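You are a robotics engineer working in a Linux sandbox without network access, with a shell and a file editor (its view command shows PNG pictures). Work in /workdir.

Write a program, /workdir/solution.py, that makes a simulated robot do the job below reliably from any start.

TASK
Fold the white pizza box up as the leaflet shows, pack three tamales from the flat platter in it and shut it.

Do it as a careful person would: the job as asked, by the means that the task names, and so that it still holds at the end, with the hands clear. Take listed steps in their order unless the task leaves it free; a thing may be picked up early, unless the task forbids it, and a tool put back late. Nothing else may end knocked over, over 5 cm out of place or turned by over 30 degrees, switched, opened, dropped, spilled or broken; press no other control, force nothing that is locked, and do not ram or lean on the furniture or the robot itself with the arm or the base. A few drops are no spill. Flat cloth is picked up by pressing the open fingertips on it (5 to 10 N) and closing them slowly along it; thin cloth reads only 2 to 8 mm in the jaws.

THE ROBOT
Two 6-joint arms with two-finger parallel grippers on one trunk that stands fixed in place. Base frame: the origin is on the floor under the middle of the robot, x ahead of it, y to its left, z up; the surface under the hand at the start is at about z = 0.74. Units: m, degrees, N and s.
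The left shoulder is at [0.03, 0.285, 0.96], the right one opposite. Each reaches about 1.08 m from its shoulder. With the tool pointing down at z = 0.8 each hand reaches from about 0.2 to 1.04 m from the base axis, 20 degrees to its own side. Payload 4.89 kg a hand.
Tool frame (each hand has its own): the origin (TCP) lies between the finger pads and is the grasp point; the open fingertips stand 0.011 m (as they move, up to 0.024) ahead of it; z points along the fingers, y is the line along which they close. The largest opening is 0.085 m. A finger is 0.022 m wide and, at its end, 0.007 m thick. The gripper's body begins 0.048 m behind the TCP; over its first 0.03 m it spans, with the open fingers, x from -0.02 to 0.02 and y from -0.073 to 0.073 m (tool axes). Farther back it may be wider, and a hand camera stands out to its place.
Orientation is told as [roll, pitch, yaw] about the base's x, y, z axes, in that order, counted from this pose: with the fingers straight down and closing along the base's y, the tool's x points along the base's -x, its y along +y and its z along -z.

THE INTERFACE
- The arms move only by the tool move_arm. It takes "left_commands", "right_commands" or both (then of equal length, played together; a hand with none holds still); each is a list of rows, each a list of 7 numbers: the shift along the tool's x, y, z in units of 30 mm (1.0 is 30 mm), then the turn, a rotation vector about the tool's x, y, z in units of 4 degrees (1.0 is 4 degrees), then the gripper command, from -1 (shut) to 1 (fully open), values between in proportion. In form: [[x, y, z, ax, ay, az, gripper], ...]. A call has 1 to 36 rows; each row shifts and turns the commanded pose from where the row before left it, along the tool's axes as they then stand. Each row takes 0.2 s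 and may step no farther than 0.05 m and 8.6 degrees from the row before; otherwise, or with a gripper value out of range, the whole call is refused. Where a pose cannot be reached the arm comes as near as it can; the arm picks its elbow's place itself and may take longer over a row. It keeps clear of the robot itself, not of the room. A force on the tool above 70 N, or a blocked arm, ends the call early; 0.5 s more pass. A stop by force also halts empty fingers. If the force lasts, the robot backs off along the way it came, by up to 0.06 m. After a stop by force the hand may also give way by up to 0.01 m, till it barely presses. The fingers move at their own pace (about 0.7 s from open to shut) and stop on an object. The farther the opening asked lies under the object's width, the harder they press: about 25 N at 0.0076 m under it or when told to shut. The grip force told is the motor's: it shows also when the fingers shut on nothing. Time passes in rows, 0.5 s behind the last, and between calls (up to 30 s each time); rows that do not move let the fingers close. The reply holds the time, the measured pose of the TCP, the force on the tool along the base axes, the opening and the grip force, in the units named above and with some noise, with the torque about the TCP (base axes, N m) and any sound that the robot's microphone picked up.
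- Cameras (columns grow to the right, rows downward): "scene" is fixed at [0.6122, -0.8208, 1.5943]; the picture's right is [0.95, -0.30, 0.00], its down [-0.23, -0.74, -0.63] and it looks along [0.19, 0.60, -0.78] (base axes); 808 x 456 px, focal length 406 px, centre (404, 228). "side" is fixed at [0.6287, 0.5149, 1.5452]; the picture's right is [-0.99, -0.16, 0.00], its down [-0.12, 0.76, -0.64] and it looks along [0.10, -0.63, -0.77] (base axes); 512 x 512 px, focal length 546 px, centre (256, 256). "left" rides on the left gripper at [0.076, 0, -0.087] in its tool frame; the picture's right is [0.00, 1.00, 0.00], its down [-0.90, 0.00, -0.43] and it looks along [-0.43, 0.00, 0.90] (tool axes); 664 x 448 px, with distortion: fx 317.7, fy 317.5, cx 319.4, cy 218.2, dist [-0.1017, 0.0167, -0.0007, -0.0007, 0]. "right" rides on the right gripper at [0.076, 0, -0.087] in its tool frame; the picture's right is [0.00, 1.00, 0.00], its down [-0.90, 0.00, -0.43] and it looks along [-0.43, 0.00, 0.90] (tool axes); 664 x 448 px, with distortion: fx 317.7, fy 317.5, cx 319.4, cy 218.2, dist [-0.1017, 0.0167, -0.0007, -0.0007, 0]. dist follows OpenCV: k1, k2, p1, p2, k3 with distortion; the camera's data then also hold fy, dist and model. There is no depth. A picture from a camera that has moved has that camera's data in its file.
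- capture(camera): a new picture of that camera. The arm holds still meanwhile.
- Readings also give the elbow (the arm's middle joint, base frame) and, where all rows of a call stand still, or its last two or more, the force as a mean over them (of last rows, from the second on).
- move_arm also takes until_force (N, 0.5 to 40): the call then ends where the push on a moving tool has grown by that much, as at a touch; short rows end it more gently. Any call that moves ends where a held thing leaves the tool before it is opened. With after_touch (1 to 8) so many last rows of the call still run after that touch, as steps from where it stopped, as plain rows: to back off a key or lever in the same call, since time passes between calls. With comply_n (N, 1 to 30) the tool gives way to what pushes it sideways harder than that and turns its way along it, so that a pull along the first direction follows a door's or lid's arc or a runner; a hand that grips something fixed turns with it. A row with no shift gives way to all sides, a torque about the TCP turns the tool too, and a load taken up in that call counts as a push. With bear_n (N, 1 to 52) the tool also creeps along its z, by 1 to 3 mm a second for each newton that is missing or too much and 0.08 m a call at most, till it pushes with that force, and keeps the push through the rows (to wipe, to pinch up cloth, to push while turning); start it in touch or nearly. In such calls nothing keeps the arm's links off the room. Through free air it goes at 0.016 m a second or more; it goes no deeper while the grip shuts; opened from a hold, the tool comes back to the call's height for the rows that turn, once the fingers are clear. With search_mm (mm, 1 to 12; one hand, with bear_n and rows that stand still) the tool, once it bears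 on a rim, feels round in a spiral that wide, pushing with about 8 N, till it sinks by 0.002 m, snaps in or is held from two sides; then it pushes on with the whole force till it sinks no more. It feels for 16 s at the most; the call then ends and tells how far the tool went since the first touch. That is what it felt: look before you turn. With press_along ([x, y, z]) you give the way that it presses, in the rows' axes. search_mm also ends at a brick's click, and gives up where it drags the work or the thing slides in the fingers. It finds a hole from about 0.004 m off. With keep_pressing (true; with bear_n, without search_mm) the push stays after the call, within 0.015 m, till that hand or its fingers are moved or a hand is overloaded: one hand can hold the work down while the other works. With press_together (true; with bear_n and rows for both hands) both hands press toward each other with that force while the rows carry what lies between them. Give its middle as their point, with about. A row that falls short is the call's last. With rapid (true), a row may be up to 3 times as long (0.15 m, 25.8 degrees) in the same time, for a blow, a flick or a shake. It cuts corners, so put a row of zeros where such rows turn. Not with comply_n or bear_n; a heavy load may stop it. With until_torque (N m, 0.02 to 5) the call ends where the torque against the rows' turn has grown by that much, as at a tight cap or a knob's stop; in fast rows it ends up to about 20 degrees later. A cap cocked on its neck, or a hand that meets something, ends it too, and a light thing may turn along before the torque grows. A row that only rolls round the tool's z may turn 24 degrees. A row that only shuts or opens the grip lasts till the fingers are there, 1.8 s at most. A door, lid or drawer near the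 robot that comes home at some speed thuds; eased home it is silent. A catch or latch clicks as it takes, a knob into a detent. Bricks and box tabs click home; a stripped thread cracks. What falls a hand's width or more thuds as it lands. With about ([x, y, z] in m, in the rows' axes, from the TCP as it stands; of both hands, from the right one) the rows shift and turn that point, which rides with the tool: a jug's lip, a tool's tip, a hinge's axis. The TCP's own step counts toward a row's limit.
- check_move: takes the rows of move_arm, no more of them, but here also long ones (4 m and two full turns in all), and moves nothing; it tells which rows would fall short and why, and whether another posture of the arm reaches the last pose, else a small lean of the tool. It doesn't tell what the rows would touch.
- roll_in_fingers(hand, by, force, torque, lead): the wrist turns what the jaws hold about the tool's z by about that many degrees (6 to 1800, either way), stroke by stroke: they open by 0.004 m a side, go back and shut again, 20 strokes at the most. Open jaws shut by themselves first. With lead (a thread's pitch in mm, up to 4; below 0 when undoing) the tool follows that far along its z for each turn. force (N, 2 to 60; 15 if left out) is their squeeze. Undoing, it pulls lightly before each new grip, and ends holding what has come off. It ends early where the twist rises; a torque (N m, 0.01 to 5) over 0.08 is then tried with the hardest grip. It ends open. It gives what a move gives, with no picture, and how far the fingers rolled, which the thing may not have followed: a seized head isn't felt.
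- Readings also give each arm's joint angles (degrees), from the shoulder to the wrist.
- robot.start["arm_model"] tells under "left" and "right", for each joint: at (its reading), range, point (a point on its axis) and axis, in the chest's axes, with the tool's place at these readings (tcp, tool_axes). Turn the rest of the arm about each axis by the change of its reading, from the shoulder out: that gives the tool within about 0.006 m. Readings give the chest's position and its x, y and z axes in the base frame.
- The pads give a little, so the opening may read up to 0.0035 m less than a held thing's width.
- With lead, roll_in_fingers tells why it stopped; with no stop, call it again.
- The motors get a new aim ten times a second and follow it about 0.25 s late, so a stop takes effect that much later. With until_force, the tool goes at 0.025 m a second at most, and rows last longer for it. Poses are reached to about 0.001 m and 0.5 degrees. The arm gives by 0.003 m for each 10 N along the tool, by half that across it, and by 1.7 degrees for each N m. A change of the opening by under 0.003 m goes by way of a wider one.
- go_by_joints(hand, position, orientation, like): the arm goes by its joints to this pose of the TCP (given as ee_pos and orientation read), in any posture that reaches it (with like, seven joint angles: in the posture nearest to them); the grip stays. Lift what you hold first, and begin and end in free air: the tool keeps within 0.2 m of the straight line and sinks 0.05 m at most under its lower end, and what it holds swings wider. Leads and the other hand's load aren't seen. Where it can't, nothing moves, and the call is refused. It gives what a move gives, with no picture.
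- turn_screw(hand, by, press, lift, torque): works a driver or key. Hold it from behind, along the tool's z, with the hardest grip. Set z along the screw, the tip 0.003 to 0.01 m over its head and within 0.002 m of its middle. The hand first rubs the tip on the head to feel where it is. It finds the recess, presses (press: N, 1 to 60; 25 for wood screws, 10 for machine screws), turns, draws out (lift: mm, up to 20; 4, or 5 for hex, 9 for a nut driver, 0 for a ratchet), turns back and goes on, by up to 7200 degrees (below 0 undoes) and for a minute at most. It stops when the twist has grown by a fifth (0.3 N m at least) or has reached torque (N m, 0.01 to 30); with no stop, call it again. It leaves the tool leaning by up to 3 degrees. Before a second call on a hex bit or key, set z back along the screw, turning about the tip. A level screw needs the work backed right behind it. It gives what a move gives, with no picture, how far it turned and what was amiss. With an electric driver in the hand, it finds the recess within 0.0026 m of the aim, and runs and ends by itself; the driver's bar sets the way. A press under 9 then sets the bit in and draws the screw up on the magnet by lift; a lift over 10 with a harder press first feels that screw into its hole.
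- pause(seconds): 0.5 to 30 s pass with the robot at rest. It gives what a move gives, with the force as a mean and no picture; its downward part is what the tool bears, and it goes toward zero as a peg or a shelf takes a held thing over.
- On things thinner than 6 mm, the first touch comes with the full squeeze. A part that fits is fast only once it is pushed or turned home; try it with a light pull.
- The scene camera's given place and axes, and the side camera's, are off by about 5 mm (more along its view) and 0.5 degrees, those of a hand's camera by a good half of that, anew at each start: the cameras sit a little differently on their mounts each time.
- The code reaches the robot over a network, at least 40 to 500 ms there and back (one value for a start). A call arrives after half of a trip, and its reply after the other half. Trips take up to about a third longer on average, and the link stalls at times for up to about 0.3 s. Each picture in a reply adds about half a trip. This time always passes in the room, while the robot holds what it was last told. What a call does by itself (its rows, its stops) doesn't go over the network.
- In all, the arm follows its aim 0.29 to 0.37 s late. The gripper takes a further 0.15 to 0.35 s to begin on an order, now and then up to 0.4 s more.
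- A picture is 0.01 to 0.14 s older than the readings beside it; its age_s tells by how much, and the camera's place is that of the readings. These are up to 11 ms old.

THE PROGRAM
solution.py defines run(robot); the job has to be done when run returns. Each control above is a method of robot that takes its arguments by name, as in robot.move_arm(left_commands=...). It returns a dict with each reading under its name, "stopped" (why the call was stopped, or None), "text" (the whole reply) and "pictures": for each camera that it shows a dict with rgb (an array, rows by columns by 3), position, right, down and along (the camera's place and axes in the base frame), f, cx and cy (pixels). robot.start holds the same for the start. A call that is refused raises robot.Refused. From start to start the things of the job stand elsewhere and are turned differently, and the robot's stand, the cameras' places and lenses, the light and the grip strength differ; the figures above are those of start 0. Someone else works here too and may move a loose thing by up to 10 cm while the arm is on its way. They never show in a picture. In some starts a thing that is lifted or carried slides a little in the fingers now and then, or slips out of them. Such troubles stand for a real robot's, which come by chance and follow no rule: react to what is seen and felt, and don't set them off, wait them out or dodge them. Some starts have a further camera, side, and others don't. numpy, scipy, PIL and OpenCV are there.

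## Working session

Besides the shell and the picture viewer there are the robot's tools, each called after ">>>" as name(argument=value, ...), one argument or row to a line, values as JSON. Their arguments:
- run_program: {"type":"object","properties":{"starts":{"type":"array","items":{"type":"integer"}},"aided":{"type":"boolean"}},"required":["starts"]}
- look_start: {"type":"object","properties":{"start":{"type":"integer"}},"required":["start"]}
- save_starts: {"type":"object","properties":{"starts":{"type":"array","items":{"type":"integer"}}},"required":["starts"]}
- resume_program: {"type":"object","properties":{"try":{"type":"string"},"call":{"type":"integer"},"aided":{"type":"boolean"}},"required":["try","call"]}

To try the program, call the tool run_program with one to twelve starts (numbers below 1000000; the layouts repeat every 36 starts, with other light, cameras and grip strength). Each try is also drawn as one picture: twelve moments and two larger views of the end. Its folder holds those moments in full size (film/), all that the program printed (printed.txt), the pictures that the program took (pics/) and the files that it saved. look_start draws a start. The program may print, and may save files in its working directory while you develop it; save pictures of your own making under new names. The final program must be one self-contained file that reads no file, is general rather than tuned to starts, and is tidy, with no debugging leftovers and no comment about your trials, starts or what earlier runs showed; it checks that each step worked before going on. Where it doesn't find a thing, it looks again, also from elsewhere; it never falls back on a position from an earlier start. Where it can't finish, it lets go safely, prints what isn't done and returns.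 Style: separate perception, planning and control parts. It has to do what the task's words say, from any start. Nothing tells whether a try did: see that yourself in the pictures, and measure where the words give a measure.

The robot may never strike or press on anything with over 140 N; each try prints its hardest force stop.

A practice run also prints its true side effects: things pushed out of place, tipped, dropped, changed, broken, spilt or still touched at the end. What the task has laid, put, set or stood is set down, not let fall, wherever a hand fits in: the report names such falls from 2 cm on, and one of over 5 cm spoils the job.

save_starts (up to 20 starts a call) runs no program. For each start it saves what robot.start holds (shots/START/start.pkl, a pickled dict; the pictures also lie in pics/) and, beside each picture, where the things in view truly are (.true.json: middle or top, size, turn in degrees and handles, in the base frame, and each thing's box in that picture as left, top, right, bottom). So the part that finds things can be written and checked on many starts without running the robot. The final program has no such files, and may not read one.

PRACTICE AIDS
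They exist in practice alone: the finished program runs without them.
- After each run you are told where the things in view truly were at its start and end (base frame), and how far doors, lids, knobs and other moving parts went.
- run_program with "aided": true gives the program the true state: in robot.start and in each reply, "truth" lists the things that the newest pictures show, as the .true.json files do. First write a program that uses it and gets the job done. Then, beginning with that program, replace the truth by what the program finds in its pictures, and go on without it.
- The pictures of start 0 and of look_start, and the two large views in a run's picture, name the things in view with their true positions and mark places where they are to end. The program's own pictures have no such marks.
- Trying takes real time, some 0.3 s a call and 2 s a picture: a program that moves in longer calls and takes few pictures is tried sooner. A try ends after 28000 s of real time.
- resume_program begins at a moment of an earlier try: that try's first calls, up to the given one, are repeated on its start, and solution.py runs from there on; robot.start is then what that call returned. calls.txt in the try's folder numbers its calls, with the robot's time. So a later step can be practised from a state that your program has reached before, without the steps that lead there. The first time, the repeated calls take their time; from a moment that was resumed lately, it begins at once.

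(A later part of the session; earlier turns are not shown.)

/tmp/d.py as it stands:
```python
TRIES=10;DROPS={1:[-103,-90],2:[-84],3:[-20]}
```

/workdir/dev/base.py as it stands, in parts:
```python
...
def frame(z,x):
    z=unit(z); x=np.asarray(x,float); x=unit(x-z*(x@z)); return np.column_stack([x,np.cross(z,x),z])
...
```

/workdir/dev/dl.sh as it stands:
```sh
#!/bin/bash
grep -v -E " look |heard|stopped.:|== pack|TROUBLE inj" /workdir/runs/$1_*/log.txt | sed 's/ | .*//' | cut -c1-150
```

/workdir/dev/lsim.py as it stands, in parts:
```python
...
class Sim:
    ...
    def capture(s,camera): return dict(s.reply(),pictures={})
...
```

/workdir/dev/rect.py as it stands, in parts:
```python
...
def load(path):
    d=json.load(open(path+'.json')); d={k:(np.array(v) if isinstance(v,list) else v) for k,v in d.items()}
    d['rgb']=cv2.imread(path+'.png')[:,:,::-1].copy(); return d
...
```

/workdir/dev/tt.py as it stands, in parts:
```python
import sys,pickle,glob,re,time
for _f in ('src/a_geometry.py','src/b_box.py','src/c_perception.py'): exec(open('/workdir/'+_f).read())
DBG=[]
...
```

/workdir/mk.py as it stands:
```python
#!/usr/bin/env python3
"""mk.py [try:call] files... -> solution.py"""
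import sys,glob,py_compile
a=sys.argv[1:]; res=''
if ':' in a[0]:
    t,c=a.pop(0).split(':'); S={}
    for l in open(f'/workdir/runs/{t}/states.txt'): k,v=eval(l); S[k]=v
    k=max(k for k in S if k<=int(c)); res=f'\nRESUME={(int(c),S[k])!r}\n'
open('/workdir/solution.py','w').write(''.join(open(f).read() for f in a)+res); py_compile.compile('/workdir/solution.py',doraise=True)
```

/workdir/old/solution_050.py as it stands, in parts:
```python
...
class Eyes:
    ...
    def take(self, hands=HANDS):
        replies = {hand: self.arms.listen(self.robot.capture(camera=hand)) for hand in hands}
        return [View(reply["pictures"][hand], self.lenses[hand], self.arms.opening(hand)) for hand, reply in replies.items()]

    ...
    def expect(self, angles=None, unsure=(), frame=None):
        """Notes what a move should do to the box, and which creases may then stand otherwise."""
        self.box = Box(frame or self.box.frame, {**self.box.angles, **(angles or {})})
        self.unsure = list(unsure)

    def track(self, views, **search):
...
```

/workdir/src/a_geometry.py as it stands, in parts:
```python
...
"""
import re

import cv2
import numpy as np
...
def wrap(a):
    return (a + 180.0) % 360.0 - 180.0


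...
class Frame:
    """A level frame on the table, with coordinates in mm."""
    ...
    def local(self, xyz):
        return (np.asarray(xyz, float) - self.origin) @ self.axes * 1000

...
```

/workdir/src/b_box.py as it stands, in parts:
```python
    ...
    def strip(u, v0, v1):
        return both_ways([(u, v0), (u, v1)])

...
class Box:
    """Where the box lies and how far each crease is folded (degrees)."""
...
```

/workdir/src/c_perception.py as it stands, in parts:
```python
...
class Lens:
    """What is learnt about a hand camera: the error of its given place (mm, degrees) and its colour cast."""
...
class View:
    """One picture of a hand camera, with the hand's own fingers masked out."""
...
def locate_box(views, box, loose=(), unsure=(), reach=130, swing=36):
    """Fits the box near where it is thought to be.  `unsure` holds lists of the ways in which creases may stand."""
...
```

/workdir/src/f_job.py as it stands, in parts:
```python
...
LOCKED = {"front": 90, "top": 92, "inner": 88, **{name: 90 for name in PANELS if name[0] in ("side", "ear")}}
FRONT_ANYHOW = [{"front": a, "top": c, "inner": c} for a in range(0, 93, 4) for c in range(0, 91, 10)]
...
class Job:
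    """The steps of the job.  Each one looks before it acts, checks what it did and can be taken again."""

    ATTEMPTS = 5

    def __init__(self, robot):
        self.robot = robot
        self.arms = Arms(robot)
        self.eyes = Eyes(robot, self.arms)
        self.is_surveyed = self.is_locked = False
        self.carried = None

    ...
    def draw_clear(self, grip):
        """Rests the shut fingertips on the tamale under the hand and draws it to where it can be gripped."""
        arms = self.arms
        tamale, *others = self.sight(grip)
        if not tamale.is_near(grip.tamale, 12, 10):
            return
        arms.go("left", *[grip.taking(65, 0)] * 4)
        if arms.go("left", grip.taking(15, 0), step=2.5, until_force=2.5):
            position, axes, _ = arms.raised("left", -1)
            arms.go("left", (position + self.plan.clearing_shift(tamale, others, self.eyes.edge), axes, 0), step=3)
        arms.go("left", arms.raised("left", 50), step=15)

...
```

```bash
cd /workdir && grep -E "^#(99|10[1-7]|12[3-9]|14[4-9]|16[5-9]|17[01]|208) " runs/055_start3785/moves.txt | sed -E 's/ R\[[^]]*\] F\[[^]]*\] o[0-9.]+//; s/ [A-Za-z+-]+=-?[0-9]+//g; s/\(9[0-9, .-]*\),? ?//g' | cut -c1-140
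python3 - <<'EOF'
import pickle,cv2,numpy as np
ims=[]
for f in ('100','103','207'):
    vs=pickle.load(open(f'/workdir/runs/055_start3785/tam_{f}.pkl','rb'))[0]
    ims+=[cv2.imdecode(v[0]['rgb'],1)[:,80:580,::-1] for v in vs]
cv2.imwrite('/tmp/a.png',np.hstack(ims))
EOF
```

```text
#99 680s L[798, -19, 817] F[0, 1, 0] o47.0 773,-76,180 [(796, -18, 755, -174.0, 180), ]
#101 682s L[799, -19, 817] F[0, 0, 1] o47.5 773,-76,180 [(796, -18, 755, -174.0, 180), ]
#102 683s L[797, -20, 827] F[0, 0, 0] o47.3 773,-76,180 [(796, -18, 755, -174.0, 180), ]
#104 686s L[797, -20, 827] F[0, 0, 0] o0.0 773,-76,180 [(796, -18, 755, -174.0, 180), ]
#105 691s L[797, -20, 790] F[0, -1, 0] o0.0 773,-76,180 [(796, -18, 754, -174.0, 180), ]
#106 694s L[800, -50, 790] F[0, 0, 0] o0.0 773,-76,180 [(796, -18, 754, -174.0, 180), ]
#107 696s L[801, -50, 840] F[0, 1, -1] o0.0 773,-76,180 [(796, -18, 754, -174.0, 180), ]
#123 724s L[797, -21, 814] F[-1, 0, 1] o47.1 773,-74,-180 [(796, -17, 754, -174.0, 180), ]
#124 725s L[797, -20, 828] F[0, 0, 0] o47.1 773,-74,-180 [(796, -17, 754, -174.0, 180), ]
#126 728s L[797, -20, 828] F[0, 0, 0] o0.3 773,-74,-180 [(796, -17, 754, -174.0, 180), ]
#127 732s L[798, -20, 790] F[0, 0, 2] o0.3 773,-74,-180 [(796, -17, 754, -174.0, 180), ]
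#128 736s L[801, -50, 789] F[0, 0, 0] o0.3 773,-74,-180 [(796, -17, 754, -174.0, 180), ]
#129 738s L[800, -50, 839] F[0, 0, 0] o0.3 773,-74,-180 [(796, -17, 754, -174.0, 180), ]
#144 764s L[798, -20, 814] F[0, 0, 0] o47.1 773,-73,-180 [(796, -16, 754, -174.0, 180), ]
#145 765s L[796, -19, 828] F[0, -1, 0] o47.1 773,-73,-180 [(796, -16, 754, -174.0, 180), ]
#147 768s L[796, -19, 829] F[0, 0, -1] o0.0 773,-73,-180 [(796, -16, 754, -174.0, 180), ]
#148 772s L[798, -18, 790] F[0, -1, 1] o0.0 773,-73,-180 [(796, -16, 754, -174.0, 180), ]
#149 776s L[801, -48, 788] F[1, 0, 0] o0.0 773,-73,-180 [(797, -24, 754, -174.0, 180), ]
#165 808s L[798, -26, 778] F[0, 0, 1] o46.7 774,-72,-180 [(797, -23, 755, -174.0, 180), ]
#166 809s L[797, -26, 826] F[0, -1, 1] o46.7 774,-72,-180 [(797, -23, 755, -174.0, 180), ]
#168 813s L[797, -26, 826] F[0, 0, 0] o0.1 774,-72,-180 [(797, -23, 755, -174.0, 180), ]
#169 817s L[798, -26, 790] F[0, 0, 0] o0.1 774,-72,-180 [(797, -23, 754, -174.0, 180), ]
#170 820s L[800, -56, 789] F[0, 0, -1] o0.1 774,-72,-180 [(797, -23, 754, -174.0, 180), ]
#171 822s L[800, -56, 840] F[1, 1, 0] o0.1 774,-72,-180 [(797, -23, 754, -174.0, 180), ]
#208 896s L[798, -27, 778] F[-1, 1, 0] o47.1 774,-71,-180 [(797, -24, 754, -173.0, 180), ]
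```

View /tmp/a.png

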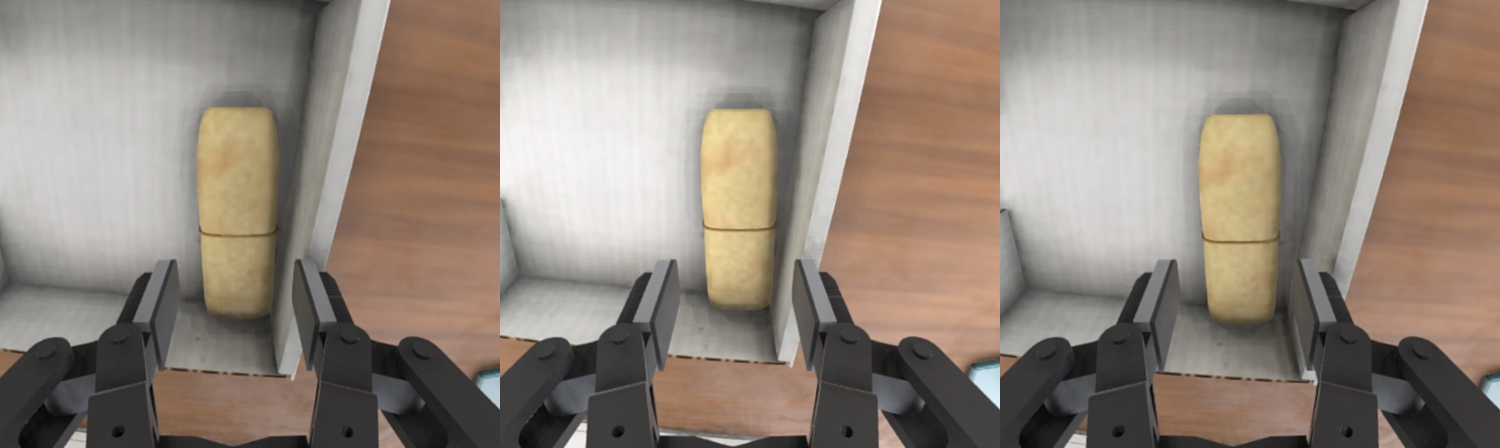

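```bash
cd /workdir && sed -i 's/position, axes, _ = arms.raised("left", -1)/position, axes, _ = pressing = arms.raised("left", -4)/; s/arms.go("left", (position + self.plan.clearing_shift(tamale, others, self.eyes.edge), axes, 0), step=3)/shift = self.plan.clearing_shift(tamale, others, self.eyes.edge)\n            arms.go("left", pressing, (position + shift, axes, 0), step=3)/' src/f_job.py && grep -n -A14 "def draw_clear" src/f_job.py
echo "TRIES=10;DROPS={1:[(-10,-80,0),(-20,-100,4)],2:[(0,-15,0)]}" > /tmp/d.py; ./mk.py src/*.py dev/hook.py dev/drop.py /tmp/d.py
```

```text
417:    def draw_clear(self, grip):
418-        """Rests the shut fingertips on the tamale under the hand and draws it to where it can be gripped."""
419-        arms = self.arms
420-        tamale, *others = self.sight(grip)
421-        if not tamale.is_near(grip.tamale, 12, 10):
422-            return
423-        arms.go("left", *[grip.taking(65, 0)] * 4)
424-        if arms.go("left", grip.taking(15, 0), step=2.5, until_force=2.5):
425-            position, axes, _ = pressing = arms.raised("left", -4)
426-            shift = self.plan.clearing_shift(tamale, others, self.eyes.edge)
427-            arms.go("left", pressing, (position + shift, axes, 0), step=3)
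428-        arms.go("left", arms.raised("left", 50), step=15)
429-
430-    def lay(self, grip, v):
431-        arms = self.arms
```

>>> resume_program(
  try="051_start3785",
  call=219,
  aided=true,
)

```text
start 3785: the program ran to its end; ended at 688 s after 105 calls; force stops 0; side effects: tamale was dropped, not set down; tamale was let fall 7 cm into its place; picture: runs/056_start3785/film.png
truly, at the start (base frame, m): white pizza box middle [0.78, 0.052, 0.741], turned 175.0 degrees; tamale middle [0.982, 0.244, 0.759], turned -162.0 degrees; white pizza box inside top [0.78, 0.051, 0.743], turned 175.0 degrees; tamale middle [0.964, 0.317, 0.759], turned -168.0 degrees; tamale middle [0.946, 0.389, 0.759], turned -163.0 degrees; white pizza box right lid wing middle [0.657, -0.172, 0.741], turned to 0.0 degrees (shut 90.0, open 0.0); white pizza box right back ear middle [0.657, -0.055, 0.741], turned to 0.0 degrees (shut 90.0, open 0.0); white pizza box lid middle [0.759, -0.178, 0.741], turned to -0.0 degrees (shut 90.0, open 0.0); white pizza box right side middle [0.667, 0.062, 0.741], turned to -0.0 degrees (shut 90.0, open 0.0); white pizza box back wall middle [0.769, -0.066, 0.741], turned to -0.0 degrees (shut 90.0, open 0.0); white pizza box lid flap middle [0.75, -0.286, 0.741], turned to 0.0 degrees (shut 90.0, open 0.0); white pizza box inner wall middle [0.796, 0.229, 0.741], turned to -0.0 degrees (shut 90.0, open 0.0); white pizza box right front ear middle [0.678, 0.179, 0.741], turned to -0.0 degrees (shut 90.0, open 0.0); white pizza box wall top middle [0.793, 0.2, 0.741], turned to -0.0 degrees (shut 90.0, open 0.0); white pizza box front wall middle [0.791, 0.17, 0.741], turned to -0.0 degrees (shut 90.0, open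 0.0); white pizza box left lid wing middle [0.861, -0.191, 0.741], turned to 0.0 degrees (shut 90.0, open 0.0)
truly, at the end (base frame, m): white pizza box middle [0.77, -0.085, 0.741], turned 180.0 degrees; tamale middle [0.783, -0.045, 0.754], turned 178.0 degrees; white pizza box inside top [0.769, -0.086, 0.743], turned 180.0 degrees; tamale middle [0.768, -0.146, 0.754], turned 179.0 degrees; tamale middle [0.77, -0.091, 0.754], turned -180.0 degrees; white pizza box right back ear middle [0.711, -0.171, 0.768], turned to 93.1 degrees (shut 90.0, open 0.0); white pizza box right side middle [0.683, -0.084, 0.768], turned to 89.6 degrees (shut 90.0, open 0.0); white pizza box wall top middle [0.77, 0.004, 0.794], turned to 92.6 degrees (shut 90.0, open 0.0); white pizza box left back ear middle [0.826, -0.173, 0.768], turned to 90.7 degrees (shut 90.0, open 0.0); white pizza box inner wall middle [0.77, 0.0, 0.768], turned to 86.6 degrees (shut 90.0, open 0.0); white pizza box left side middle [0.856, -0.085, 0.768], turned to 89.6 degrees (shut 90.0, open 0.0); white pizza box front wall middle [0.77, 0.007, 0.768], turned to 89.5 degrees (shut 90.0, open 0.0); white pizza box back wall middle [0.769, -0.203, 0.742], turned to 0.0 degrees (shut 90.0, open 0.0); white pizza box right lid wing middle [0.688, -0.319, 0.762], turned to 96.1 degrees (shut 90.0, open 0.0); white pizza box lid middle [0.768, -0.316, 0.742], turned to -0.0 degrees (shut 90.0, open 0.0); white pizza box left lid wing middle [0.849, -0.32, 0.762], turned to 92.1 degrees (shut 90.0, open 0.0)
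truly, parts that move: white pizza box right lid wing turns from 90 (shut) to 0 (open) degrees: 0 at the start, 0 to 96.2 on the way, 96.1 at the end; white pizza box right back ear turns from 90 (shut) to 0 (open) degrees: 0 at the start, 0 to 93.1 on the way, 93.1 at the end; white pizza box lid turns from 90 (shut) to 0 (open) degrees: -0 at the start, -0.1 to -0 on the way, -0 at the end; white pizza box right side turns from 90 (shut) to 0 (open) degrees: -0 at the start, -0 to 89.6 on the way, 89.6 at the end; white pizza box back wall turns from 90 (shut) to 0 (open) degrees: -0 at the start, -0 to 0.1 on the way, 0 at the end; white pizza box lid flap turns from 90 (shut) to 0 (open) degrees: 0 at the start, 0 to 50.8 on the way, 50.7 at the end; white pizza box inner wall turns from 90 (shut) to 0 (open) degrees: -0 at the start, -0 to 86.6 on the way, 86.6 at the end; white pizza box right front ear turns from 90 (shut) to 0 (open) degrees: -0 at the start, -0 to 89.6 on the way, 89.6 at the end
Trouble in packing the first tamale: injected drop
Trouble in packing the second tamale: injected drop
```

```bash
cd /workdir && cp old/solution_050.py solution.py; dev/dl.sh 056 | grep -v tamales
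```

```text
#19 524s DROPPED (-10, -80, 0) [(-13, -37, 14, 0, 180), (-193, -402, 19, 12, 0), (-175, -474, 19, 17, 0)]
#47 576s DROPPED (0, -15, 0) [(-13, -37, 14, 0, 180), (-1, 41, 14, 2, 180), (-175, -474, 19, 17, 0)]
#74 627s LAID [(-13, -37, 14, 0, 180), (1, 61, 14, -1, 180), (-174, -474, 19, 17, 0)]
#98 676s LAID [(-13, -40, 14, -2, 180), (1, 61, 14, -1, 180), (0, 6, 14, 0, 0)]
#105 687s END [(-13, -40, 14, -2, 180), (1, 61, 14, -1, 180), (0, 6, 14, 0, 0)]
```

```bash
cd /workdir && echo "TRIES=14;L=[(-20,-112,4),(-25,-107,6),(-10,-102,3),(-10,-109,0),(-25,-62,0),(-20,-70,0),(-20,-75,0)];DROPS={1:L,2:L,3:L}" > /tmp/d.py; ./mk.py src/*.py dev/hook.py dev/drop.py /tmp/d.py
```

```text
(no output)
```

>>> resume_program(
  try="051_start3785",
  call=219,
  aided=true,
)

```text
start 3785: the program ran to its end; ended at 1178 s after 358 calls; force stops 0; side effects: tamale was dropped, not set down; tamale was let fall 5 cm into its place; picture: runs/057_start3785/film.png
truly, at the start (base frame, m): white pizza box middle [0.78, 0.052, 0.741], turned 175.0 degrees; tamale middle [0.982, 0.244, 0.759], turned -162.0 degrees; white pizza box inside top [0.78, 0.051, 0.743], turned 175.0 degrees; tamale middle [0.964, 0.317, 0.759], turned -168.0 degrees; tamale middle [0.946, 0.389, 0.759], turned -163.0 degrees; white pizza box right lid wing middle [0.657, -0.172, 0.741], turned to 0.0 degrees (shut 90.0, open 0.0); white pizza box right back ear middle [0.657, -0.055, 0.741], turned to 0.0 degrees (shut 90.0, open 0.0); white pizza box lid middle [0.759, -0.178, 0.741], turned to -0.0 degrees (shut 90.0, open 0.0); white pizza box right side middle [0.667, 0.062, 0.741], turned to -0.0 degrees (shut 90.0, open 0.0); white pizza box back wall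 middle [0.769, -0.066, 0.741], turned to -0.0 degrees (shut 90.0, open 0.0); white pizza box lid flap middle [0.75, -0.286, 0.741], turned to 0.0 degrees (shut 90.0, open 0.0); white pizza box inner wall middle [0.796, 0.229, 0.741], turned to -0.0 degrees (shut 90.0, open 0.0); white pizza box right front ear middle [0.678, 0.179, 0.741], turned to -0.0 degrees (shut 90.0, open 0.0); white pizza box wall top middle [0.793, 0.2, 0.741], turned to -0.0 degrees (shut 90.0, open 0.0); white pizza box front wall middle [0.791, 0.17, 0.741], turned to -0.0 degrees (shut 90.0, open 0.0); white pizza box left lid wing middle [0.861, -0.191, 0.741], turned to 0.0 degrees (shut 90.0, open 0.0)
truly, at the end (base frame, m): white pizza box middle [0.769, -0.078, 0.741], turned 180.0 degrees; tamale middle [0.771, -0.084, 0.754], turned -180.0 degrees; white pizza box inside top [0.769, -0.08, 0.743], turned 180.0 degrees; tamale middle [0.769, -0.035, 0.754], turned 180.0 degrees; tamale middle [0.77, -0.139, 0.754], turned -180.0 degrees; white pizza box right back ear middle [0.711, -0.165, 0.768], turned to 93.0 degrees (shut 90.0, open 0.0); white pizza box right side middle [0.682, -0.078, 0.768], turned to 89.6 degrees (shut 90.0, open 0.0); white pizza box wall top middle [0.769, 0.01, 0.794], turned to 90.9 degrees (shut 90.0, open 0.0); white pizza box left back ear middle [0.826, -0.166, 0.768], turned to 90.6 degrees (shut 90.0, open 0.0); white pizza box left side middle [0.856, -0.079, 0.768], turned to 89.5 degrees (shut 90.0, open 0.0); white pizza box inner wall middle [0.769, 0.006, 0.768], turned to 88.3 degrees (shut 90.0, open 0.0); white pizza box front wall middle [0.769, 0.014, 0.768], turned to 89.5 degrees (shut 90.0, open 0.0); white pizza box back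 wall middle [0.769, -0.197, 0.742], turned to 0.0 degrees (shut 90.0, open 0.0); white pizza box right lid wing middle [0.689, -0.313, 0.762], turned to 96.1 degrees (shut 90.0, open 0.0); white pizza box lid middle [0.768, -0.31, 0.742], turned to -0.0 degrees (shut 90.0, open 0.0); white pizza box left lid wing middle [0.85, -0.313, 0.762], turned to 92.1 degrees (shut 90.0, open 0.0)
truly, parts that move: white pizza box right lid wing turns from 90 (shut) to 0 (open) degrees: 0 at the start, 0 to 96.2 on the way, 96.1 at the end; white pizza box right back ear turns from 90 (shut) to 0 (open) degrees: 0 at the start, 0 to 93.1 on the way, 93 at the end; white pizza box lid turns from 90 (shut) to 0 (open) degrees: -0 at the start, -0.1 to 0.1 on the way, -0 at the end; white pizza box right side turns from 90 (shut) to 0 (open) degrees: -0 at the start, -0 to 89.6 on the way, 89.6 at the end; white pizza box back wall turns from 90 (shut) to 0 (open) degrees: -0 at the start, -0 to 0.1 on the way, 0 at the end; white pizza box lid flap turns from 90 (shut) to 0 (open) degrees: 0 at the start, 0 to 50.8 on the way, 50.6 at the end; white pizza box inner wall turns from 90 (shut) to 0 (open) degrees: -0 at the start, -0 to 88.3 on the way, 88.3 at the end; white pizza box right front ear turns from 90 (shut) to 0 (open) degrees: -0 at the start, -0 to 89.6 on the way, 89.6 at the end
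Trouble in packing the first tamale: injected drop
Trouble in packing the first tamale: the tamale isn't seen from near
Trouble in packing the first tamale: the tamale stands on edge
Trouble in packing the first tamale: injected drop
Trouble in packing the first tamale: a finger met something on the way down
Trouble in packing the first tamale: injected drop
Trouble in packing the first tamale: a finger met something on the way down
Trouble in packing the first tamale: injected drop
Trouble in packing the first tamale: injected drop
Trouble in packing the first tamale: a finger met something on the way down
Trouble in packing the first tamale: a finger met something on the way down
Trouble in packing the first tamale: injected drop
Trouble in packing the first tamale: injected drop
```

```bash
cd /workdir && cp old/solution_050.py solution.py; dev/dl.sh 057 | grep -v tamales
```

```text
#19 523s DROPPED (-20, -112, 4) [(-18, -122, 19, 5, 90), (-192, -403, 19, 12, 0), (-173, -475, 19, 17, 0)]
#31 544s TROUBLE the tamale isn't seen from near
#52 586s TROUBLE the tamale stands on edge
#73 626s DROPPED (-25, -107, 6) [(-97, -138, 11, 5, 0), (-16, -130, 21, -2, 17), (-173, -475, 19, 17, 0)]
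#96 667s TROUBLE a finger met something on the way down
#120 708s DROPPED (-10, -102, 3) [(-100, -149, 11, 0, 0), (2, -126, 11, -15, 180), (-170, -480, 19, 18, 0)]
#140 750s TROUBLE a finger met something on the way down
#162 789s DROPPED (-10, -109, 0) [(-105, -163, 11, -18, 0), (-4, -139, 11, 5, 0), (-170, -480, 19, 18, 0)]
#185 831s DROPPED (-25, -62, 0) [(-105, -164, 11, -18, 0), (-23, -60, 14, 4, 0), (-170, -481, 19, 18, 0)]
#205 870s TROUBLE a finger met something on the way down
#225 915s TROUBLE a finger met something on the way down
#260 980s DROPPED (-20, -70, 0) [(-108, -152, 11, -19, 0), (-19, -21, 14, 2, 180), (-177, -468, 19, 17, 0)]
#282 1022s DROPPED (-20, -75, 0) [(-108, -153, 11, -19, 0), (-20, -21, 14, 2, 0), (-177, -469, 19, 17, 0)]
#307 1072s LAID [(-108, -152, 11, -19, 0), (0, -38, 14, 0, 0), (-176, -468, 19, 17, 0)]
#329 1118s LAID [(-2, 10, 14, 0, 0), (0, -43, 14, 0, 0), (-176, -468, 19, 17, 0)]
#351 1165s LAID [(-2, 6, 14, 0, 0), (0, -43, 14, 0, 0), (-1, 61, 14, 0, 0)]
#358 1177s END [(-2, 6, 14, 0, 0), (0, -43, 14, 0, 0), (-1, 61, 14, 0, 0)]
```

```bash
cd /workdir && grep -E "^#(199|20[0-5]|219|22[0-5]|5[0-2]) " runs/057_start3785/moves.txt | sed -E 's/ R\[[^]]*\] F\[[^]]*\] o[0-9.]+//; s/ [A-Za-z+-]+=-?[0-9]+//g; s/\(9[0-9, .-]*\),? ?//g' | cut -c1-140
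python3 - <<'EOF'
import glob
for d in ('051_start3748','050_start4784','051_start3822'):
    L=[l.split() for l in open(f'/workdir/runs/{d}/calls.txt')]
    P=[i for i,l in enumerate(L) if l[3]=='pause']
    print(d,[p+1 for p in P])
    k=P[-5]
    print(' '.join(l[0]+l[3][0] for l in L[k:k+75]))
EOF
ls runs/050_start4784 runs/050_start4784/pics | head -30 | tr '\n' ' '
```

```text
#50 581s L[863, 78, 803] F[1, 0, 1] o0.0 770,-85,180 [(864, 80, 759, -175.0, 90), ]
#51 584s L[866, 49, 798] F[0, 0, 0] o0.0 770,-85,180 [(865, 65, 759, -175.0, 45), ]
#52 586s L[866, 48, 849] F[0, -1, 1] o0.0 770,-85,180 [(866, 52, 751, -175.0, 0), ]
#199 856s L[797, -31, 817] F[0, 0, 1] o47.1 770,-90,179 [(877, 73, 751, 161.0, 0), (794, -30, 754, -177.0, 0), ]
#200 857s L[796, -31, 828] F[0, -1, -1] o47.1 770,-90,179 [(877, 73, 751, 161.0, 0), (794, -30, 754, -177.0, 0), ]
#202 860s L[796, -31, 828] F[0, 1, 0] o0.0 770,-90,179 [(877, 73, 751, 161.0, 0), (794, -30, 754, -177.0, 0), ]
#203 865s L[796, -32, 790] F[0, 0, 0] o0.0 770,-90,179 [(877, 73, 751, 161.0, 0), (794, -30, 754, -177.0, 0), ]
#204 868s L[798, -60, 790] F[-1, 2, 8] o0.0 770,-91,179 [(877, 73, 751, 161.0, 0), (795, -50, 755, -175.0, 3), ]
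#205 870s L[798, -60, 836] F[0, 0, 0] o0.0 770,-91,179 [(877, 73, 751, 161.0, 0), (795, -50, 754, -175.0, 0), ]
#219 900s L[797, -52, 775] F[0, 0, 1] o47.3 770,-91,179 [(877, 73, 751, 161.0, 0), (795, -50, 754, -175.0, 0), ]
#220 902s L[795, -51, 827] F[1, 0, 0] o47.3 770,-91,179 [(877, 73, 751, 161.0, 0), (795, -50, 754, -175.0, 0), ]
#222 905s L[795, -51, 827] F[0, 0, 1] o0.0 770,-91,179 [(877, 73, 751, 161.0, 0), (795, -50, 754, -175.0, 0), ]
#223 910s L[795, -52, 790] F[1, -1, 0] o0.0 770,-91,179 [(877, 73, 751, 161.0, 0), (795, -50, 754, -175.0, 0), ]
#224 913s L[798, -81, 789] F[1, 0, 6] o0.0 772,-94,179 [(877, 73, 751, 161.0, 0), (796, -64, 760, -173.0, 34), ]
#225 915s L[797, -80, 834] F[0, 0, 0] o0.0 772,-94,179 [(877, 73, 751, 161.0, 0), (795, -54, 754, -173.0, 0), ]
051_start3748 [37, 64, 76, 89, 102, 115, 208, 225, 243, 349]
115p 116m 117m 118c 119c 120m 121c 122c 123m 124m 125m 126m 127m 128m 129m 130m 131c 132c 133m 134m 135m 136m 137c 138c 139m 140m 141m 142m 143m 144c 145c 146m 147c 148c 149m 150m 151m 152m 153m 154m 155m 156m 157m 158m 159c 160c 161m 162m 163m 164m 165m 166m 167m 168m 169m 170m 171m 172m 173m 174m 175m 176m 177m 178m 179m 180m 181m 182m 183m 184m 185m 186m 187m 188m 189m
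050_start4784 [36, 64, 76, 88, 100, 112, 196, 214, 233, 335]
112p 113m 114m 115c 116c 117m 118c 119c 120m 121m 122m 123m 124m 125m 126m 127m 128c 129c 130m 131m 132m 133m 134c 135c 136m 137m 138m 139m 140c 141c 142m 143m 144m 145m 146m 147c 148c 149m 150c 151c 152m 153m 154m 155m 156m 157m 158m 159m 160c 161c 162m 163m 164m 165m 166m 167m 168m 169m 170m 171m 172m 173m 174m 175m 176m 177m 178m 179m 180m 181c 182c 183m 184c 185c 186m
051_start3822 [36, 62, 75, 88, 100, 112, 168, 186, 204, 309]
112p 113m 114m 115c 116c 117m 118c 119c 120m 121m 122m 123m 124m 125m 126m 127m 128c 129c 130m 131m 132m 133m 134c 135c 136m 137m 138m 139m 140m 141m 142m 143m 144m 145m 146m 147m 148m 149m 150m 151m 152c 153c 154m 155c 156c 157m 158m 159m 160m 161m 162m 163m 164m 165c 166c 167m 168p 169m 170m 171c 172c 173m 174c 175c 176m 177m 178m 179m 180m 181m 182m 183c 184c 185m 186p
runs/050_start4784: calls.txt film.png printed.txt solution.py ls: cannot access 'runs/050_start4784/pics': No such file or directory
```

```bash
cd /workdir && sed -i 's/    ATTEMPTS = 5/    ATTEMPTS = 6/' src/f_job.py && cat > /tmp/six.py <<'EOF'

_steps=Job.steps
Job.steps=lambda s:_steps(s)[:6]
EOF
cat > solution.py <<'EOF'
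def run(robot):
    for c in ("left", "right", "scene"):
        r = robot.capture(camera=c)
    print(robot.start["left_ft_force"], robot.start["right_ft_force"])
EOF
```

```text
(no output)
```

>>> resume_program(
  try="051_start3748",
  call=136,
  aided=true,
)

```text
start 3748: the program ran to its end; ended at 275 s after 3 calls; force stops 0; side effects: tamale box is still touched; tamale box inner is still touched; picture: runs/058_start3748/film.png
truly, at the start (base frame, m): white pizza box middle [0.825, -0.168, 0.741], turned 178.0 degrees; tamale middle [0.856, 0.215, 0.759], turned 35.0 degrees; white pizza box inside top [0.825, -0.17, 0.743], turned 178.0 degrees; tamale middle [0.901, 0.155, 0.759], turned 40.0 degrees; tamale middle [0.81, 0.275, 0.759], turned 41.0 degrees; white pizza box right side middle [0.712, -0.164, 0.741], turned to 0.0 degrees (shut 90.0, open 0.0); white pizza box right back ear middle [0.708, -0.282, 0.741], turned to 0.0 degrees (shut 90.0, open 0.0); white pizza box right front ear middle [0.716, -0.047, 0.741], turned to -0.0 degrees (shut 90.0, open 0.0); white pizza box right lid wing middle [0.714, -0.399, 0.741], turned to 0.0 degrees (shut 90.0, open 0.0); flat platter middle [0.856, 0.215, 0.744], turned 37.0 degrees; white pizza box back wall middle [0.821, -0.286, 0.741], turned to -0.0 degrees (shut 90.0, open 0.0); white pizza box front wall middle [0.829, -0.05, 0.741], turned to -0.0 degrees (shut 90.0, open 0.0); white pizza box wall top middle [0.83, -0.02, 0.741], turned to -0.0 degrees (shut 90.0, open 0.0); white pizza box inner wall middle [0.831, 0.009, 0.741], turned to -0.0 degrees (shut 90.0, open 0.0); white pizza box lid middle [0.817, -0.399, 0.741], turned to 0.0 degrees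 (shut 90.0, open 0.0)
truly, at the end (base frame, m): white pizza box middle [0.763, -0.167, 0.741], turned 179.0 degrees; tamale middle [0.856, 0.215, 0.759], turned 35.0 degrees; white pizza box inside top [0.763, -0.169, 0.743], turned 179.0 degrees; tamale middle [0.901, 0.155, 0.759], turned 40.0 degrees; tamale middle [0.81, 0.275, 0.759], turned 41.0 degrees; white pizza box right front ear middle [0.707, -0.078, 0.768], turned to 89.5 degrees (shut 90.0, open 0.0); white pizza box wall top middle [0.764, -0.077, 0.794], turned to 97.2 degrees (shut 90.0, open 0.0); white pizza box front wall middle [0.764, -0.075, 0.768], turned to 88.4 degrees (shut 90.0, open 0.0); white pizza box inner wall middle [0.763, -0.098, 0.774], turned to 42.5 degrees (shut 90.0, open 0.0); white pizza box right back ear middle [0.705, -0.253, 0.768], turned to 93.6 degrees (shut 90.0, open 0.0); white pizza box left back ear middle [0.819, -0.255, 0.768], turned to 91.8 degrees (shut 90.0, open 0.0); white pizza box left side middle [0.849, -0.168, 0.768], turned to 90.0 degrees (shut 90.0, open 0.0); white pizza box right side middle [0.676, -0.166, 0.768], turned to 90.4 degrees (shut 90.0, open 0.0); white pizza box left front ear middle [0.821, -0.079, 0.768], turned to 89.5 degrees (shut 90.0, open 0.0); white pizza box back wall middle [0.761, -0.285, 0.741], turned to 0.1 degrees (shut 90.0, open 0.0); white pizza box lid middle [0.76, -0.398, 0.742], turned to -0.1 degrees (shut 90.0, open 0.0)
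truly, parts that move: white pizza box right side turns from 90 (shut) to 0 (open) degrees: 0 at the start, 0 to 157.8 on the way, 90.4 at the end; white pizza box right back ear turns from 90 (shut) to 0 (open) degrees: 0 at the start, -67.9 to 161.7 on the way, 93.6 at the end; white pizza box right front ear turns from 90 (shut) to 0 (open) degrees: -0 at the start, -68 to 159.5 on the way, 89.5 at the end; white pizza box right lid wing turns from 90 (shut) to 0 (open) degrees: 0 at the start, 0 to 0.4 on the way, 0.4 at the end; white pizza box back wall turns from 90 (shut) to 0 (open) degrees: -0 at the start, -0.1 to 0.1 on the way, 0.1 at the end; white pizza box front wall turns from 90 (shut) to 0 (open) degrees: -0 at the start, -0 to 88.4 on the way, 88.4 at the end; white pizza box wall top turns from 90 (shut) to 0 (open) degrees: -0 at the start, -0 to 97.2 on the way, 97.2 at the end; white pizza box inner wall turns from 90 (shut) to 0 (open) degrees: -0 at the start, -0.4 to 42.5 on the way, 42.5 at the end
[0.8, -2.1, 6.3] [-4.6, -1.5, 26.9]
```

>>> resume_program(
  try="050_start4784",
  call=139,
  aided=true,
)

```text
start 4784: the program ran to its end; ended at 269 s after 3 calls; force stops 0; side effects: tamale box is still touched; tamale box inner is still touched; picture: runs/059_start4784/film.png
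truly, at the start (base frame, m): white pizza box middle [0.775, -0.036, 0.741], turned -148.0 degrees; tamale middle [0.908, 0.3, 0.759], turned -170.0 degrees; white pizza box inside top [0.776, -0.038, 0.743], turned -148.0 degrees; tamale middle [0.917, 0.225, 0.759], turned -175.0 degrees; tamale middle [0.926, 0.151, 0.759], turned -169.0 degrees; white pizza box right side middle [0.679, -0.097, 0.741], turned to 0.0 degrees (shut 90.0, open 0.0); white pizza box right front ear middle [0.617, 0.003, 0.741], turned to -0.0 degrees (shut 90.0, open 0.0); white pizza box inner wall middle [0.681, 0.114, 0.741], turned to -0.0 degrees (shut 90.0, open 0.0); white pizza box right back ear middle [0.742, -0.196, 0.741], turned to 0.0 degrees (shut 90.0, open 0.0); white pizza box wall top middle [0.696, 0.089, 0.741], turned to -0.0 degrees (shut 90.0, open 0.0); white pizza box front wall middle [0.712, 0.064, 0.741], turned to -0.0 degrees (shut 90.0, open 0.0); white pizza box left front ear middle [0.808, 0.123, 0.741], turned to -0.0 degrees (shut 90.0, open 0.0); white pizza box back wall middle [0.838, -0.137, 0.741], turned to -0.0 degrees (shut 90.0, open 0.0); white pizza box right lid wing middle [0.812, -0.29, 0.741], turned to 0.0 degrees (shut 90.0, open 0.0); white pizza box left side middle [0.871, 0.024, 0.741], turned to 0.0 degrees (shut 90.0, open 0.0); flat platter middle [0.917, 0.225, 0.744], turned -173.0 degrees
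truly, at the end (base frame, m): white pizza box middle [0.715, -0.166, 0.741], turned 179.0 degrees; tamale middle [0.908, 0.3, 0.759], turned -170.0 degrees; white pizza box inside top [0.714, -0.168, 0.743], turned 179.0 degrees; tamale middle [0.917, 0.225, 0.759], turned -175.0 degrees; tamale middle [0.926, 0.151, 0.759], turned -169.0 degrees; white pizza box right front ear middle [0.658, -0.077, 0.768], turned to 89.5 degrees (shut 90.0, open 0.0); white pizza box wall top middle [0.716, -0.077, 0.794], turned to 91.9 degrees (shut 90.0, open 0.0); white pizza box front wall middle [0.716, -0.074, 0.768], turned to 88.1 degrees (shut 90.0, open 0.0); white pizza box inner wall middle [0.715, -0.098, 0.775], turned to 47.6 degrees (shut 90.0, open 0.0); white pizza box right back ear middle [0.656, -0.253, 0.768], turned to 92.0 degrees (shut 90.0, open 0.0); white pizza box left back ear middle [0.77, -0.255, 0.768], turned to 91.3 degrees (shut 90.0, open 0.0); white pizza box right side middle [0.628, -0.165, 0.768], turned to 90.0 degrees (shut 90.0, open 0.0); white pizza box left side middle [0.801, -0.168, 0.768], turned to 90.7 degrees (shut 90.0, open 0.0); white pizza box back wall middle [0.713, -0.285, 0.741], turned to 0.2 degrees (shut 90.0, open 0.0); white pizza box left front ear middle [0.772, -0.079, 0.768], turned to 90.5 degrees (shut 90.0, open 0.0); white pizza box lid middle [0.712, -0.398, 0.742], turned to -0.1 degrees (shut 90.0, open 0.0)
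truly, parts that move: white pizza box right side turns from 90 (shut) to 0 (open) degrees: 0 at the start, 0 to 154.4 on the way, 90 at the end; white pizza box right front ear turns from 90 (shut) to 0 (open) degrees: -0 at the start, -56.8 to 157 on the way, 89.5 at the end; white pizza box inner wall turns from 90 (shut) to 0 (open) degrees: -0 at the start, -0.2 to 47.6 on the way, 47.6 at the end; white pizza box right back ear turns from 90 (shut) to 0 (open) degrees: 0 at the start, -56.7 to 159.3 on the way, 92 at the end; white pizza box wall top turns from 90 (shut) to 0 (open) degrees: -0 at the start, -0 to 91.9 on the way, 91.9 at the end; white pizza box front wall turns from 90 (shut) to 0 (open) degrees: -0 at the start, -0 to 88.1 on the way, 88.1 at the end; white pizza box left front ear turns from 90 (shut) to 0 (open) degrees: -0 at the start, -27.5 to 156.7 on the way, 90.5 at the end; white pizza box back wall turns from 90 (shut) to 0 (open) degrees: -0 at the start, -0 to 0.2 on the way, 0.2 at the end
[-0.8, -2.2, 5.8] [-3.9, -1.4, 26.8]
```

```bash
cd /workdir && cp old/solution_050.py solution.py; python3 - <<'EOF'
import glob,cv2,numpy as np
rows=[]
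for n in ('058','059'):
    ps=sorted(glob.glob(f'/workdir/runs/{n}_*/pics/*.png')); print([p[-14:] for p in ps[-8:]])
    rows.append(np.hstack([cv2.imread(p)[:448,:] if 'scene' not in p else cv2.resize(cv2.imread(p)[100:400,250:550],(448,448)) for p in ps[-3:]]))
cv2.imwrite('/tmp/a.png',np.vstack(rows))
EOF
```

```text
['s/168_left.png', '/169_right.png', '/170_scene.png']
['s/170_left.png', '/171_right.png', '/172_scene.png']
```

View /tmp/a.png

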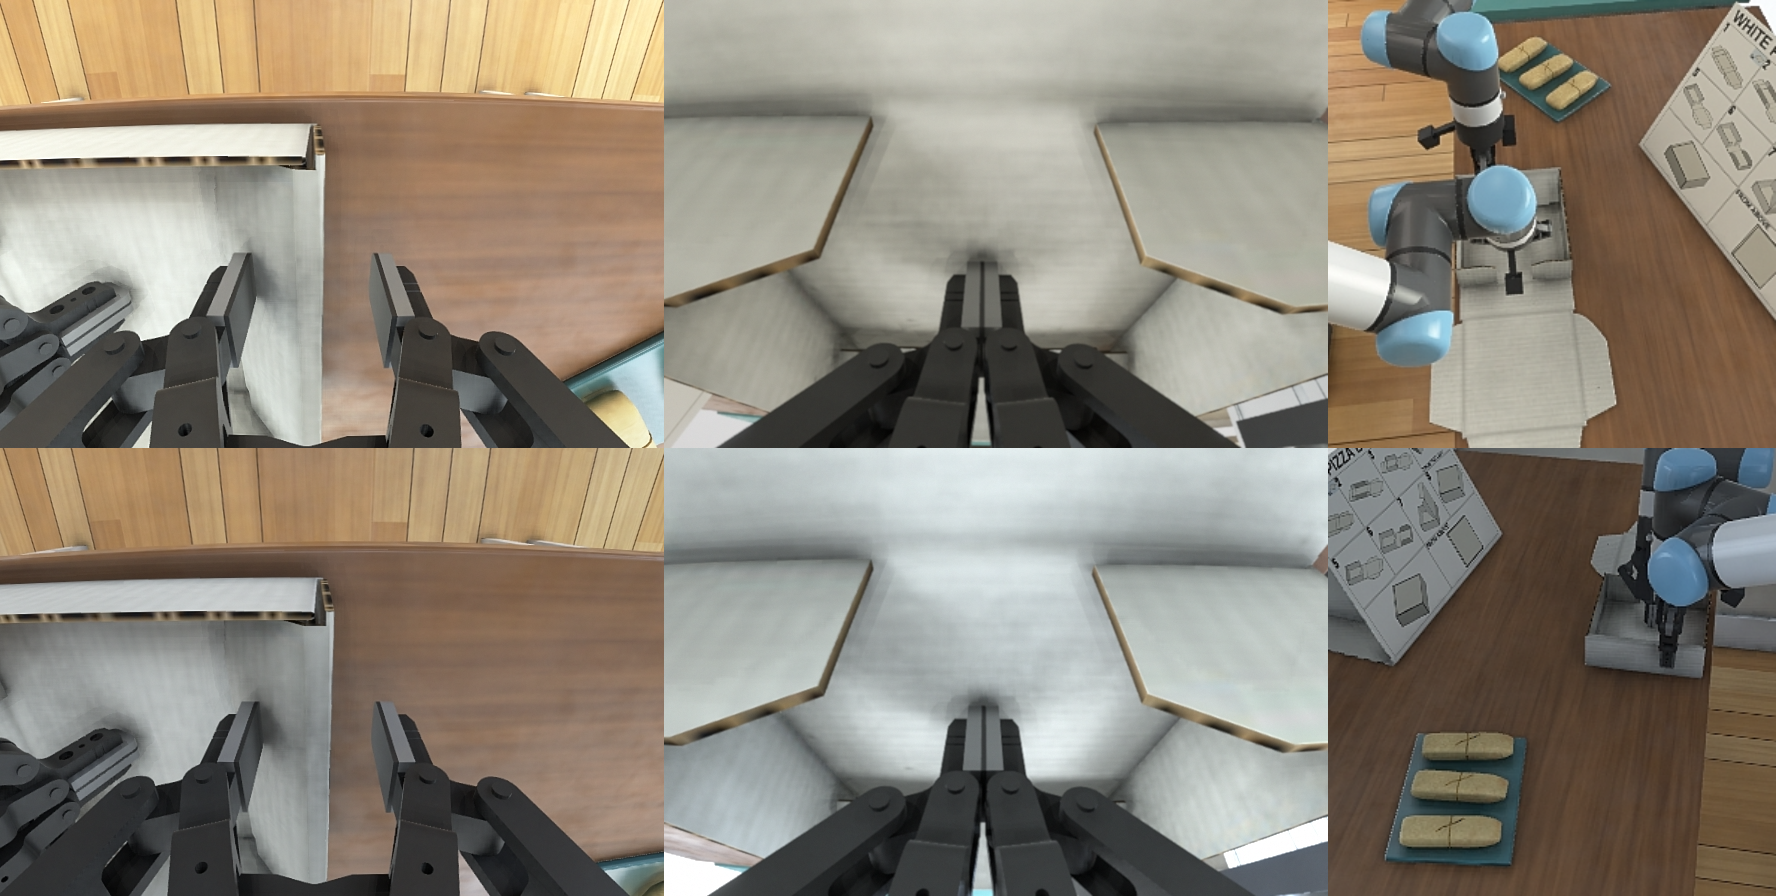

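```bash
cd /workdir && cat > /tmp/q.py <<'EOF'
import sys,pickle,glob,re,json
for _f in ('src/a_geometry.py','src/b_box.py','src/c_perception.py'): exec(open('/workdir/'+_f).read())
def mkviews(vs):
    out=[]
    for p,e,t,o in vs:
        l=Lens(); l.error,l.tint=e,t; out.append(View({**p,'rgb':cv2.imdecode(p['rgb'],1)},l,o))
    return out
for f in sorted(glob.glob('/workdir/runs/04[1-9]_*/look_*.pkl')):
    r=pickle.load(open(f,'rb')); b=r[1]
    if b[2]['top']==97 and b[2]['inner']==40:
        n=int(f[-7:-4]); l=[x for x in open(f[:f.rindex('/')]+'/log.txt') if x.startswith(f'#{n} ') and ' look ' in x][0].strip()
        box=Box(Frame(b[0],b[1]),b[2]); V=mkviews(r[0]); 
        g=locate_box(V,box,[k for k in r[2] if k in ('top','inner') or k[0]=='ear'])
        d=lambda o,y:np.round([*box.frame.local(o)[:2],wrap(y-box.frame.yaw)],1).tolist()
        print(f[14:27],l[l.index('err'):][:42],'moved',d(*r[5][:2]),'| fixed walls',d(g.box.frame.origin,g.box.frame.yaw),g.found,round(g.share,2),round(g.doubt,1))
EOF
python3 /tmp/q.py; diff <(grep -A14 "def roll_front" old/solution_039.py) <(grep -A14 "def roll_front" old/solution_050.py)
```

```text
041_start2081 err[0.2, -1.5, 0.0] n140 s0.80 d1.2 top=87 moved [0.1, -2.7, -0.0] | fixed walls [0.4, -0.8, 0.2] 136 0.8 0.7
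041_start2229 err[-0.2, -0.0, -0.0] n108 s0.76 d1.6 top= moved [-0.2, -0.1, -0.0] | fixed walls [-0.5, -0.1, -0.1] 109 0.76 0.8
047_start2081 err[0.3, 0.5, 0.1] n140 s0.77 d1.2 inner=2 moved [0.4, -1.0, 0.1] | fixed walls [0.6, -1.4, 0.2] 139 0.78 0.7
047_start2229 err[-0.4, 0.1, 0.2] n115 s0.80 d1.5 top=88 moved [-0.2, -0.6, 0.1] | fixed walls [-0.6, -0.5, -0.1] 117 0.82 0.8
047_start2549 err[-0.6, 0.0, 0.1] n134 s0.81 d1.2 top=89 moved [0.2, -0.1, 0.1] | fixed walls [0.6, -0.9, 0.2] 129 0.77 0.7
047_start2585 err[1.6, 0.5, 0.1] n127 s0.80 d1.5 top=91( moved [0.3, -1.3, 0.1] | fixed walls [0.4, -1.8, 0.1] 126 0.81 0.7
048_start2340 err[0.3, 1.3, -0.3] n129 s0.83 d1.3 top=92 moved [-1.5, -0.4, -0.0] | fixed walls [-1.5, -2.1, -0.1] 121 0.79 0.7
048_start2377 err[-0.6, 0.0, 0.3] n136 s0.86 d1.2 top=90 moved [-0.4, -0.8, 0.2] | fixed walls [-0.7, -0.9, 0.1] 133 0.85 0.7
048_start2377 err[-0.4, -0.1, 0.3] n144 s0.80 d1.0 top=8 moved [-0.2, -1.1, 0.3] | fixed walls [-1.3, 5.6, -0.1] 104 0.57 2.8
048_start2377 err[-0.5, -0.0, 0.2] n147 s0.82 d1.0 top=8 moved [0.4, -0.5, 0.2] | fixed walls [-0.7, 5.6, -0.1] 104 0.58 2.3
048_start2377 err[-0.7, -0.4, 0.4] n147 s0.82 d1.0 top=8 moved [-0.3, -1.2, 0.1] | fixed walls [-1.3, 3.4, -0.2] 111 0.61 1.8
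048_start2621 err[0.5, 0.6, -0.1] n133 s0.76 d1.3 top=88 moved [1.3, -1.0, -0.0] | fixed walls [1.8, -2.5, 0.2] 126 0.75 0.8
048_start2621 err[0.7, -1.5, 0.2] n138 s0.74 d1.1 top=84 moved [0.9, -1.9, 0.1] | fixed walls [0.3, -0.0, 0.1] 125 0.65 1.4
049_start2340 err[0.3, 1.0, -0.0] n123 s0.82 d1.4 top=90 moved [-0.5, 0.0, -0.1] | fixed walls [-0.6, -1.2, -0.2] 125 0.81 0.7
049_start2340 err[0.1, 2.3, -0.3] n114 s0.75 d1.1 top=92 moved [-1.5, 0.7, -0.1] | fixed walls [-1.5, 0.0, -0.2] 109 0.75 1.3
049_start2377 err[-0.5, -0.4, 0.6] n138 s0.85 d1.2 top=9 moved [0.1, -0.2, 0.2] | fixed walls [-0.2, -0.0, 0.0] 129 0.79 0.7
049_start2377 err[-0.5, -0.1, 0.6] n135 s0.83 d0.8 top=8 moved [0.2, -0.4, 0.3] | fixed walls [-0.0, -0.1, 0.2] 134 0.82 0.5
049_start2377 err[-0.4, 0.2, 0.4] n126 s0.80 d0.9 top=91 moved [-0.4, -0.2, 0.3] | fixed walls [-0.5, -0.5, 0.7] 126 0.79 0.6
049_start2414 err[0.1, 2.5, 0.3] n89 s0.66 d1.6 inner=20 moved [0.9, 1.8, 0.3] | fixed walls [3.8, -2.8, 0.1] 73 0.45 0.8
049_start2414 err[-0.3, 1.6, 0.2] n109 s0.78 d1.3 top=87 moved [-0.9, 0.8, 0.2] | fixed walls [-1.1, 1.6, 0.1] 98 0.73 2.4
049_start2451 err[1.8, -1.6, -0.0] n65 s0.50 d1.9 top=10 moved [0.8, -2.1, 0.1] | fixed walls [-1.1, -0.2, -0.2] 86 0.44 0.9
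049_start2451 err[-0.0, 0.6, -0.6] n108 s0.78 d1.8 top=9 moved [-2.7, 0.2, -0.2] | fixed walls [-2.7, -1.9, -0.1] 104 0.74 0.8
049_start2451 err[-0.4, 0.9, -0.5] n99 s0.73 d2.2 top=98 moved [-2.8, 0.5, -0.2] | fixed walls [-2.1, -3.5, -0.1] 95 0.69 0.8
049_start2621 err[0.4, 0.1, 0.0] n79 s0.54 d1.6 top=106( moved [0.1, 0.1, 0.2] | fixed walls [-3.9, 0.8, 0.1] 80 0.38 0.7
049_start2621 err[0.8, -0.2, -0.0] n129 s0.76 d1.3 top=8 moved [1.2, -1.4, 0.0] | fixed walls [1.6, -1.7, 0.3] 123 0.74 0.8
049_start2621 err[0.6, -0.5, -0.1] n130 s0.76 d1.0 top=8 moved [1.3, -2.1, -0.0] | fixed walls [1.1, -2.9, -0.4] 126 0.75 0.6
0a1,15
>     def roll_front(self):
>         self.lift_edge("front")
>         plan, curl = self.plan, self.curl()
>         ways = plan.curled_front_way() if curl > 60 else plan.front_way(curl if curl > 25 else 0)
>         self.arms.clicks = 0
>         self.eyes.expect(unsure=[FRONT_ANYHOW])
>         for poses, step in zip(ways, (45, 15, 2, 4)):
>             self.arms.go(plan.front_hand, *poses, step=step)
>         self.eyes.expect({**LOCKED, "front": 88, "top": 97, "inner": 40})
>         try:
>             self.eyes.track(self.eyes.take())
>         finally:
>             self.eyes.expect(LOCKED, [FRONT_ANYHOW])
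> 
>     def squeeze_wall(self):
```

```bash
cd /workdir && python3 - <<'EOF'
def sub(f,a,b):
    s=open(f).read(); assert s.count(a)==1,(f,a[:60],s.count(a)); open(f,'w').write(s.replace(a,b))
sub('src/f_job.py','''        try:
            self.eyes.track(self.eyes.take())
        finally:
            self.eyes.expect(LOCKED, [FRONT_ANYHOW])
''','''        with suppress(Trouble):  # from so near, little of the box shows; the pinch and the clicks check this step
            self.eyes.track(self.eyes.take())
        self.eyes.expect(LOCKED, [FRONT_ANYHOW])
''')
sub('src/a_geometry.py','import re\n','import re\nfrom contextlib import suppress\n')
EOF
./mk.py src/*.py && cp solution.py old/solution_060.py && cp -r src old/src_060; python3 -m pyflakes solution.py 2>&1 | head; grep -n -E "DBG|truth|open\(|pickle" solution.py; awk '{ if (length($0)>m) m=length($0) } END {print m}' solution.py; diff old/solution_050.py solution.py | grep -c '^[<>]'
```

```text
python3.13: No module named pyflakes
140
154
```

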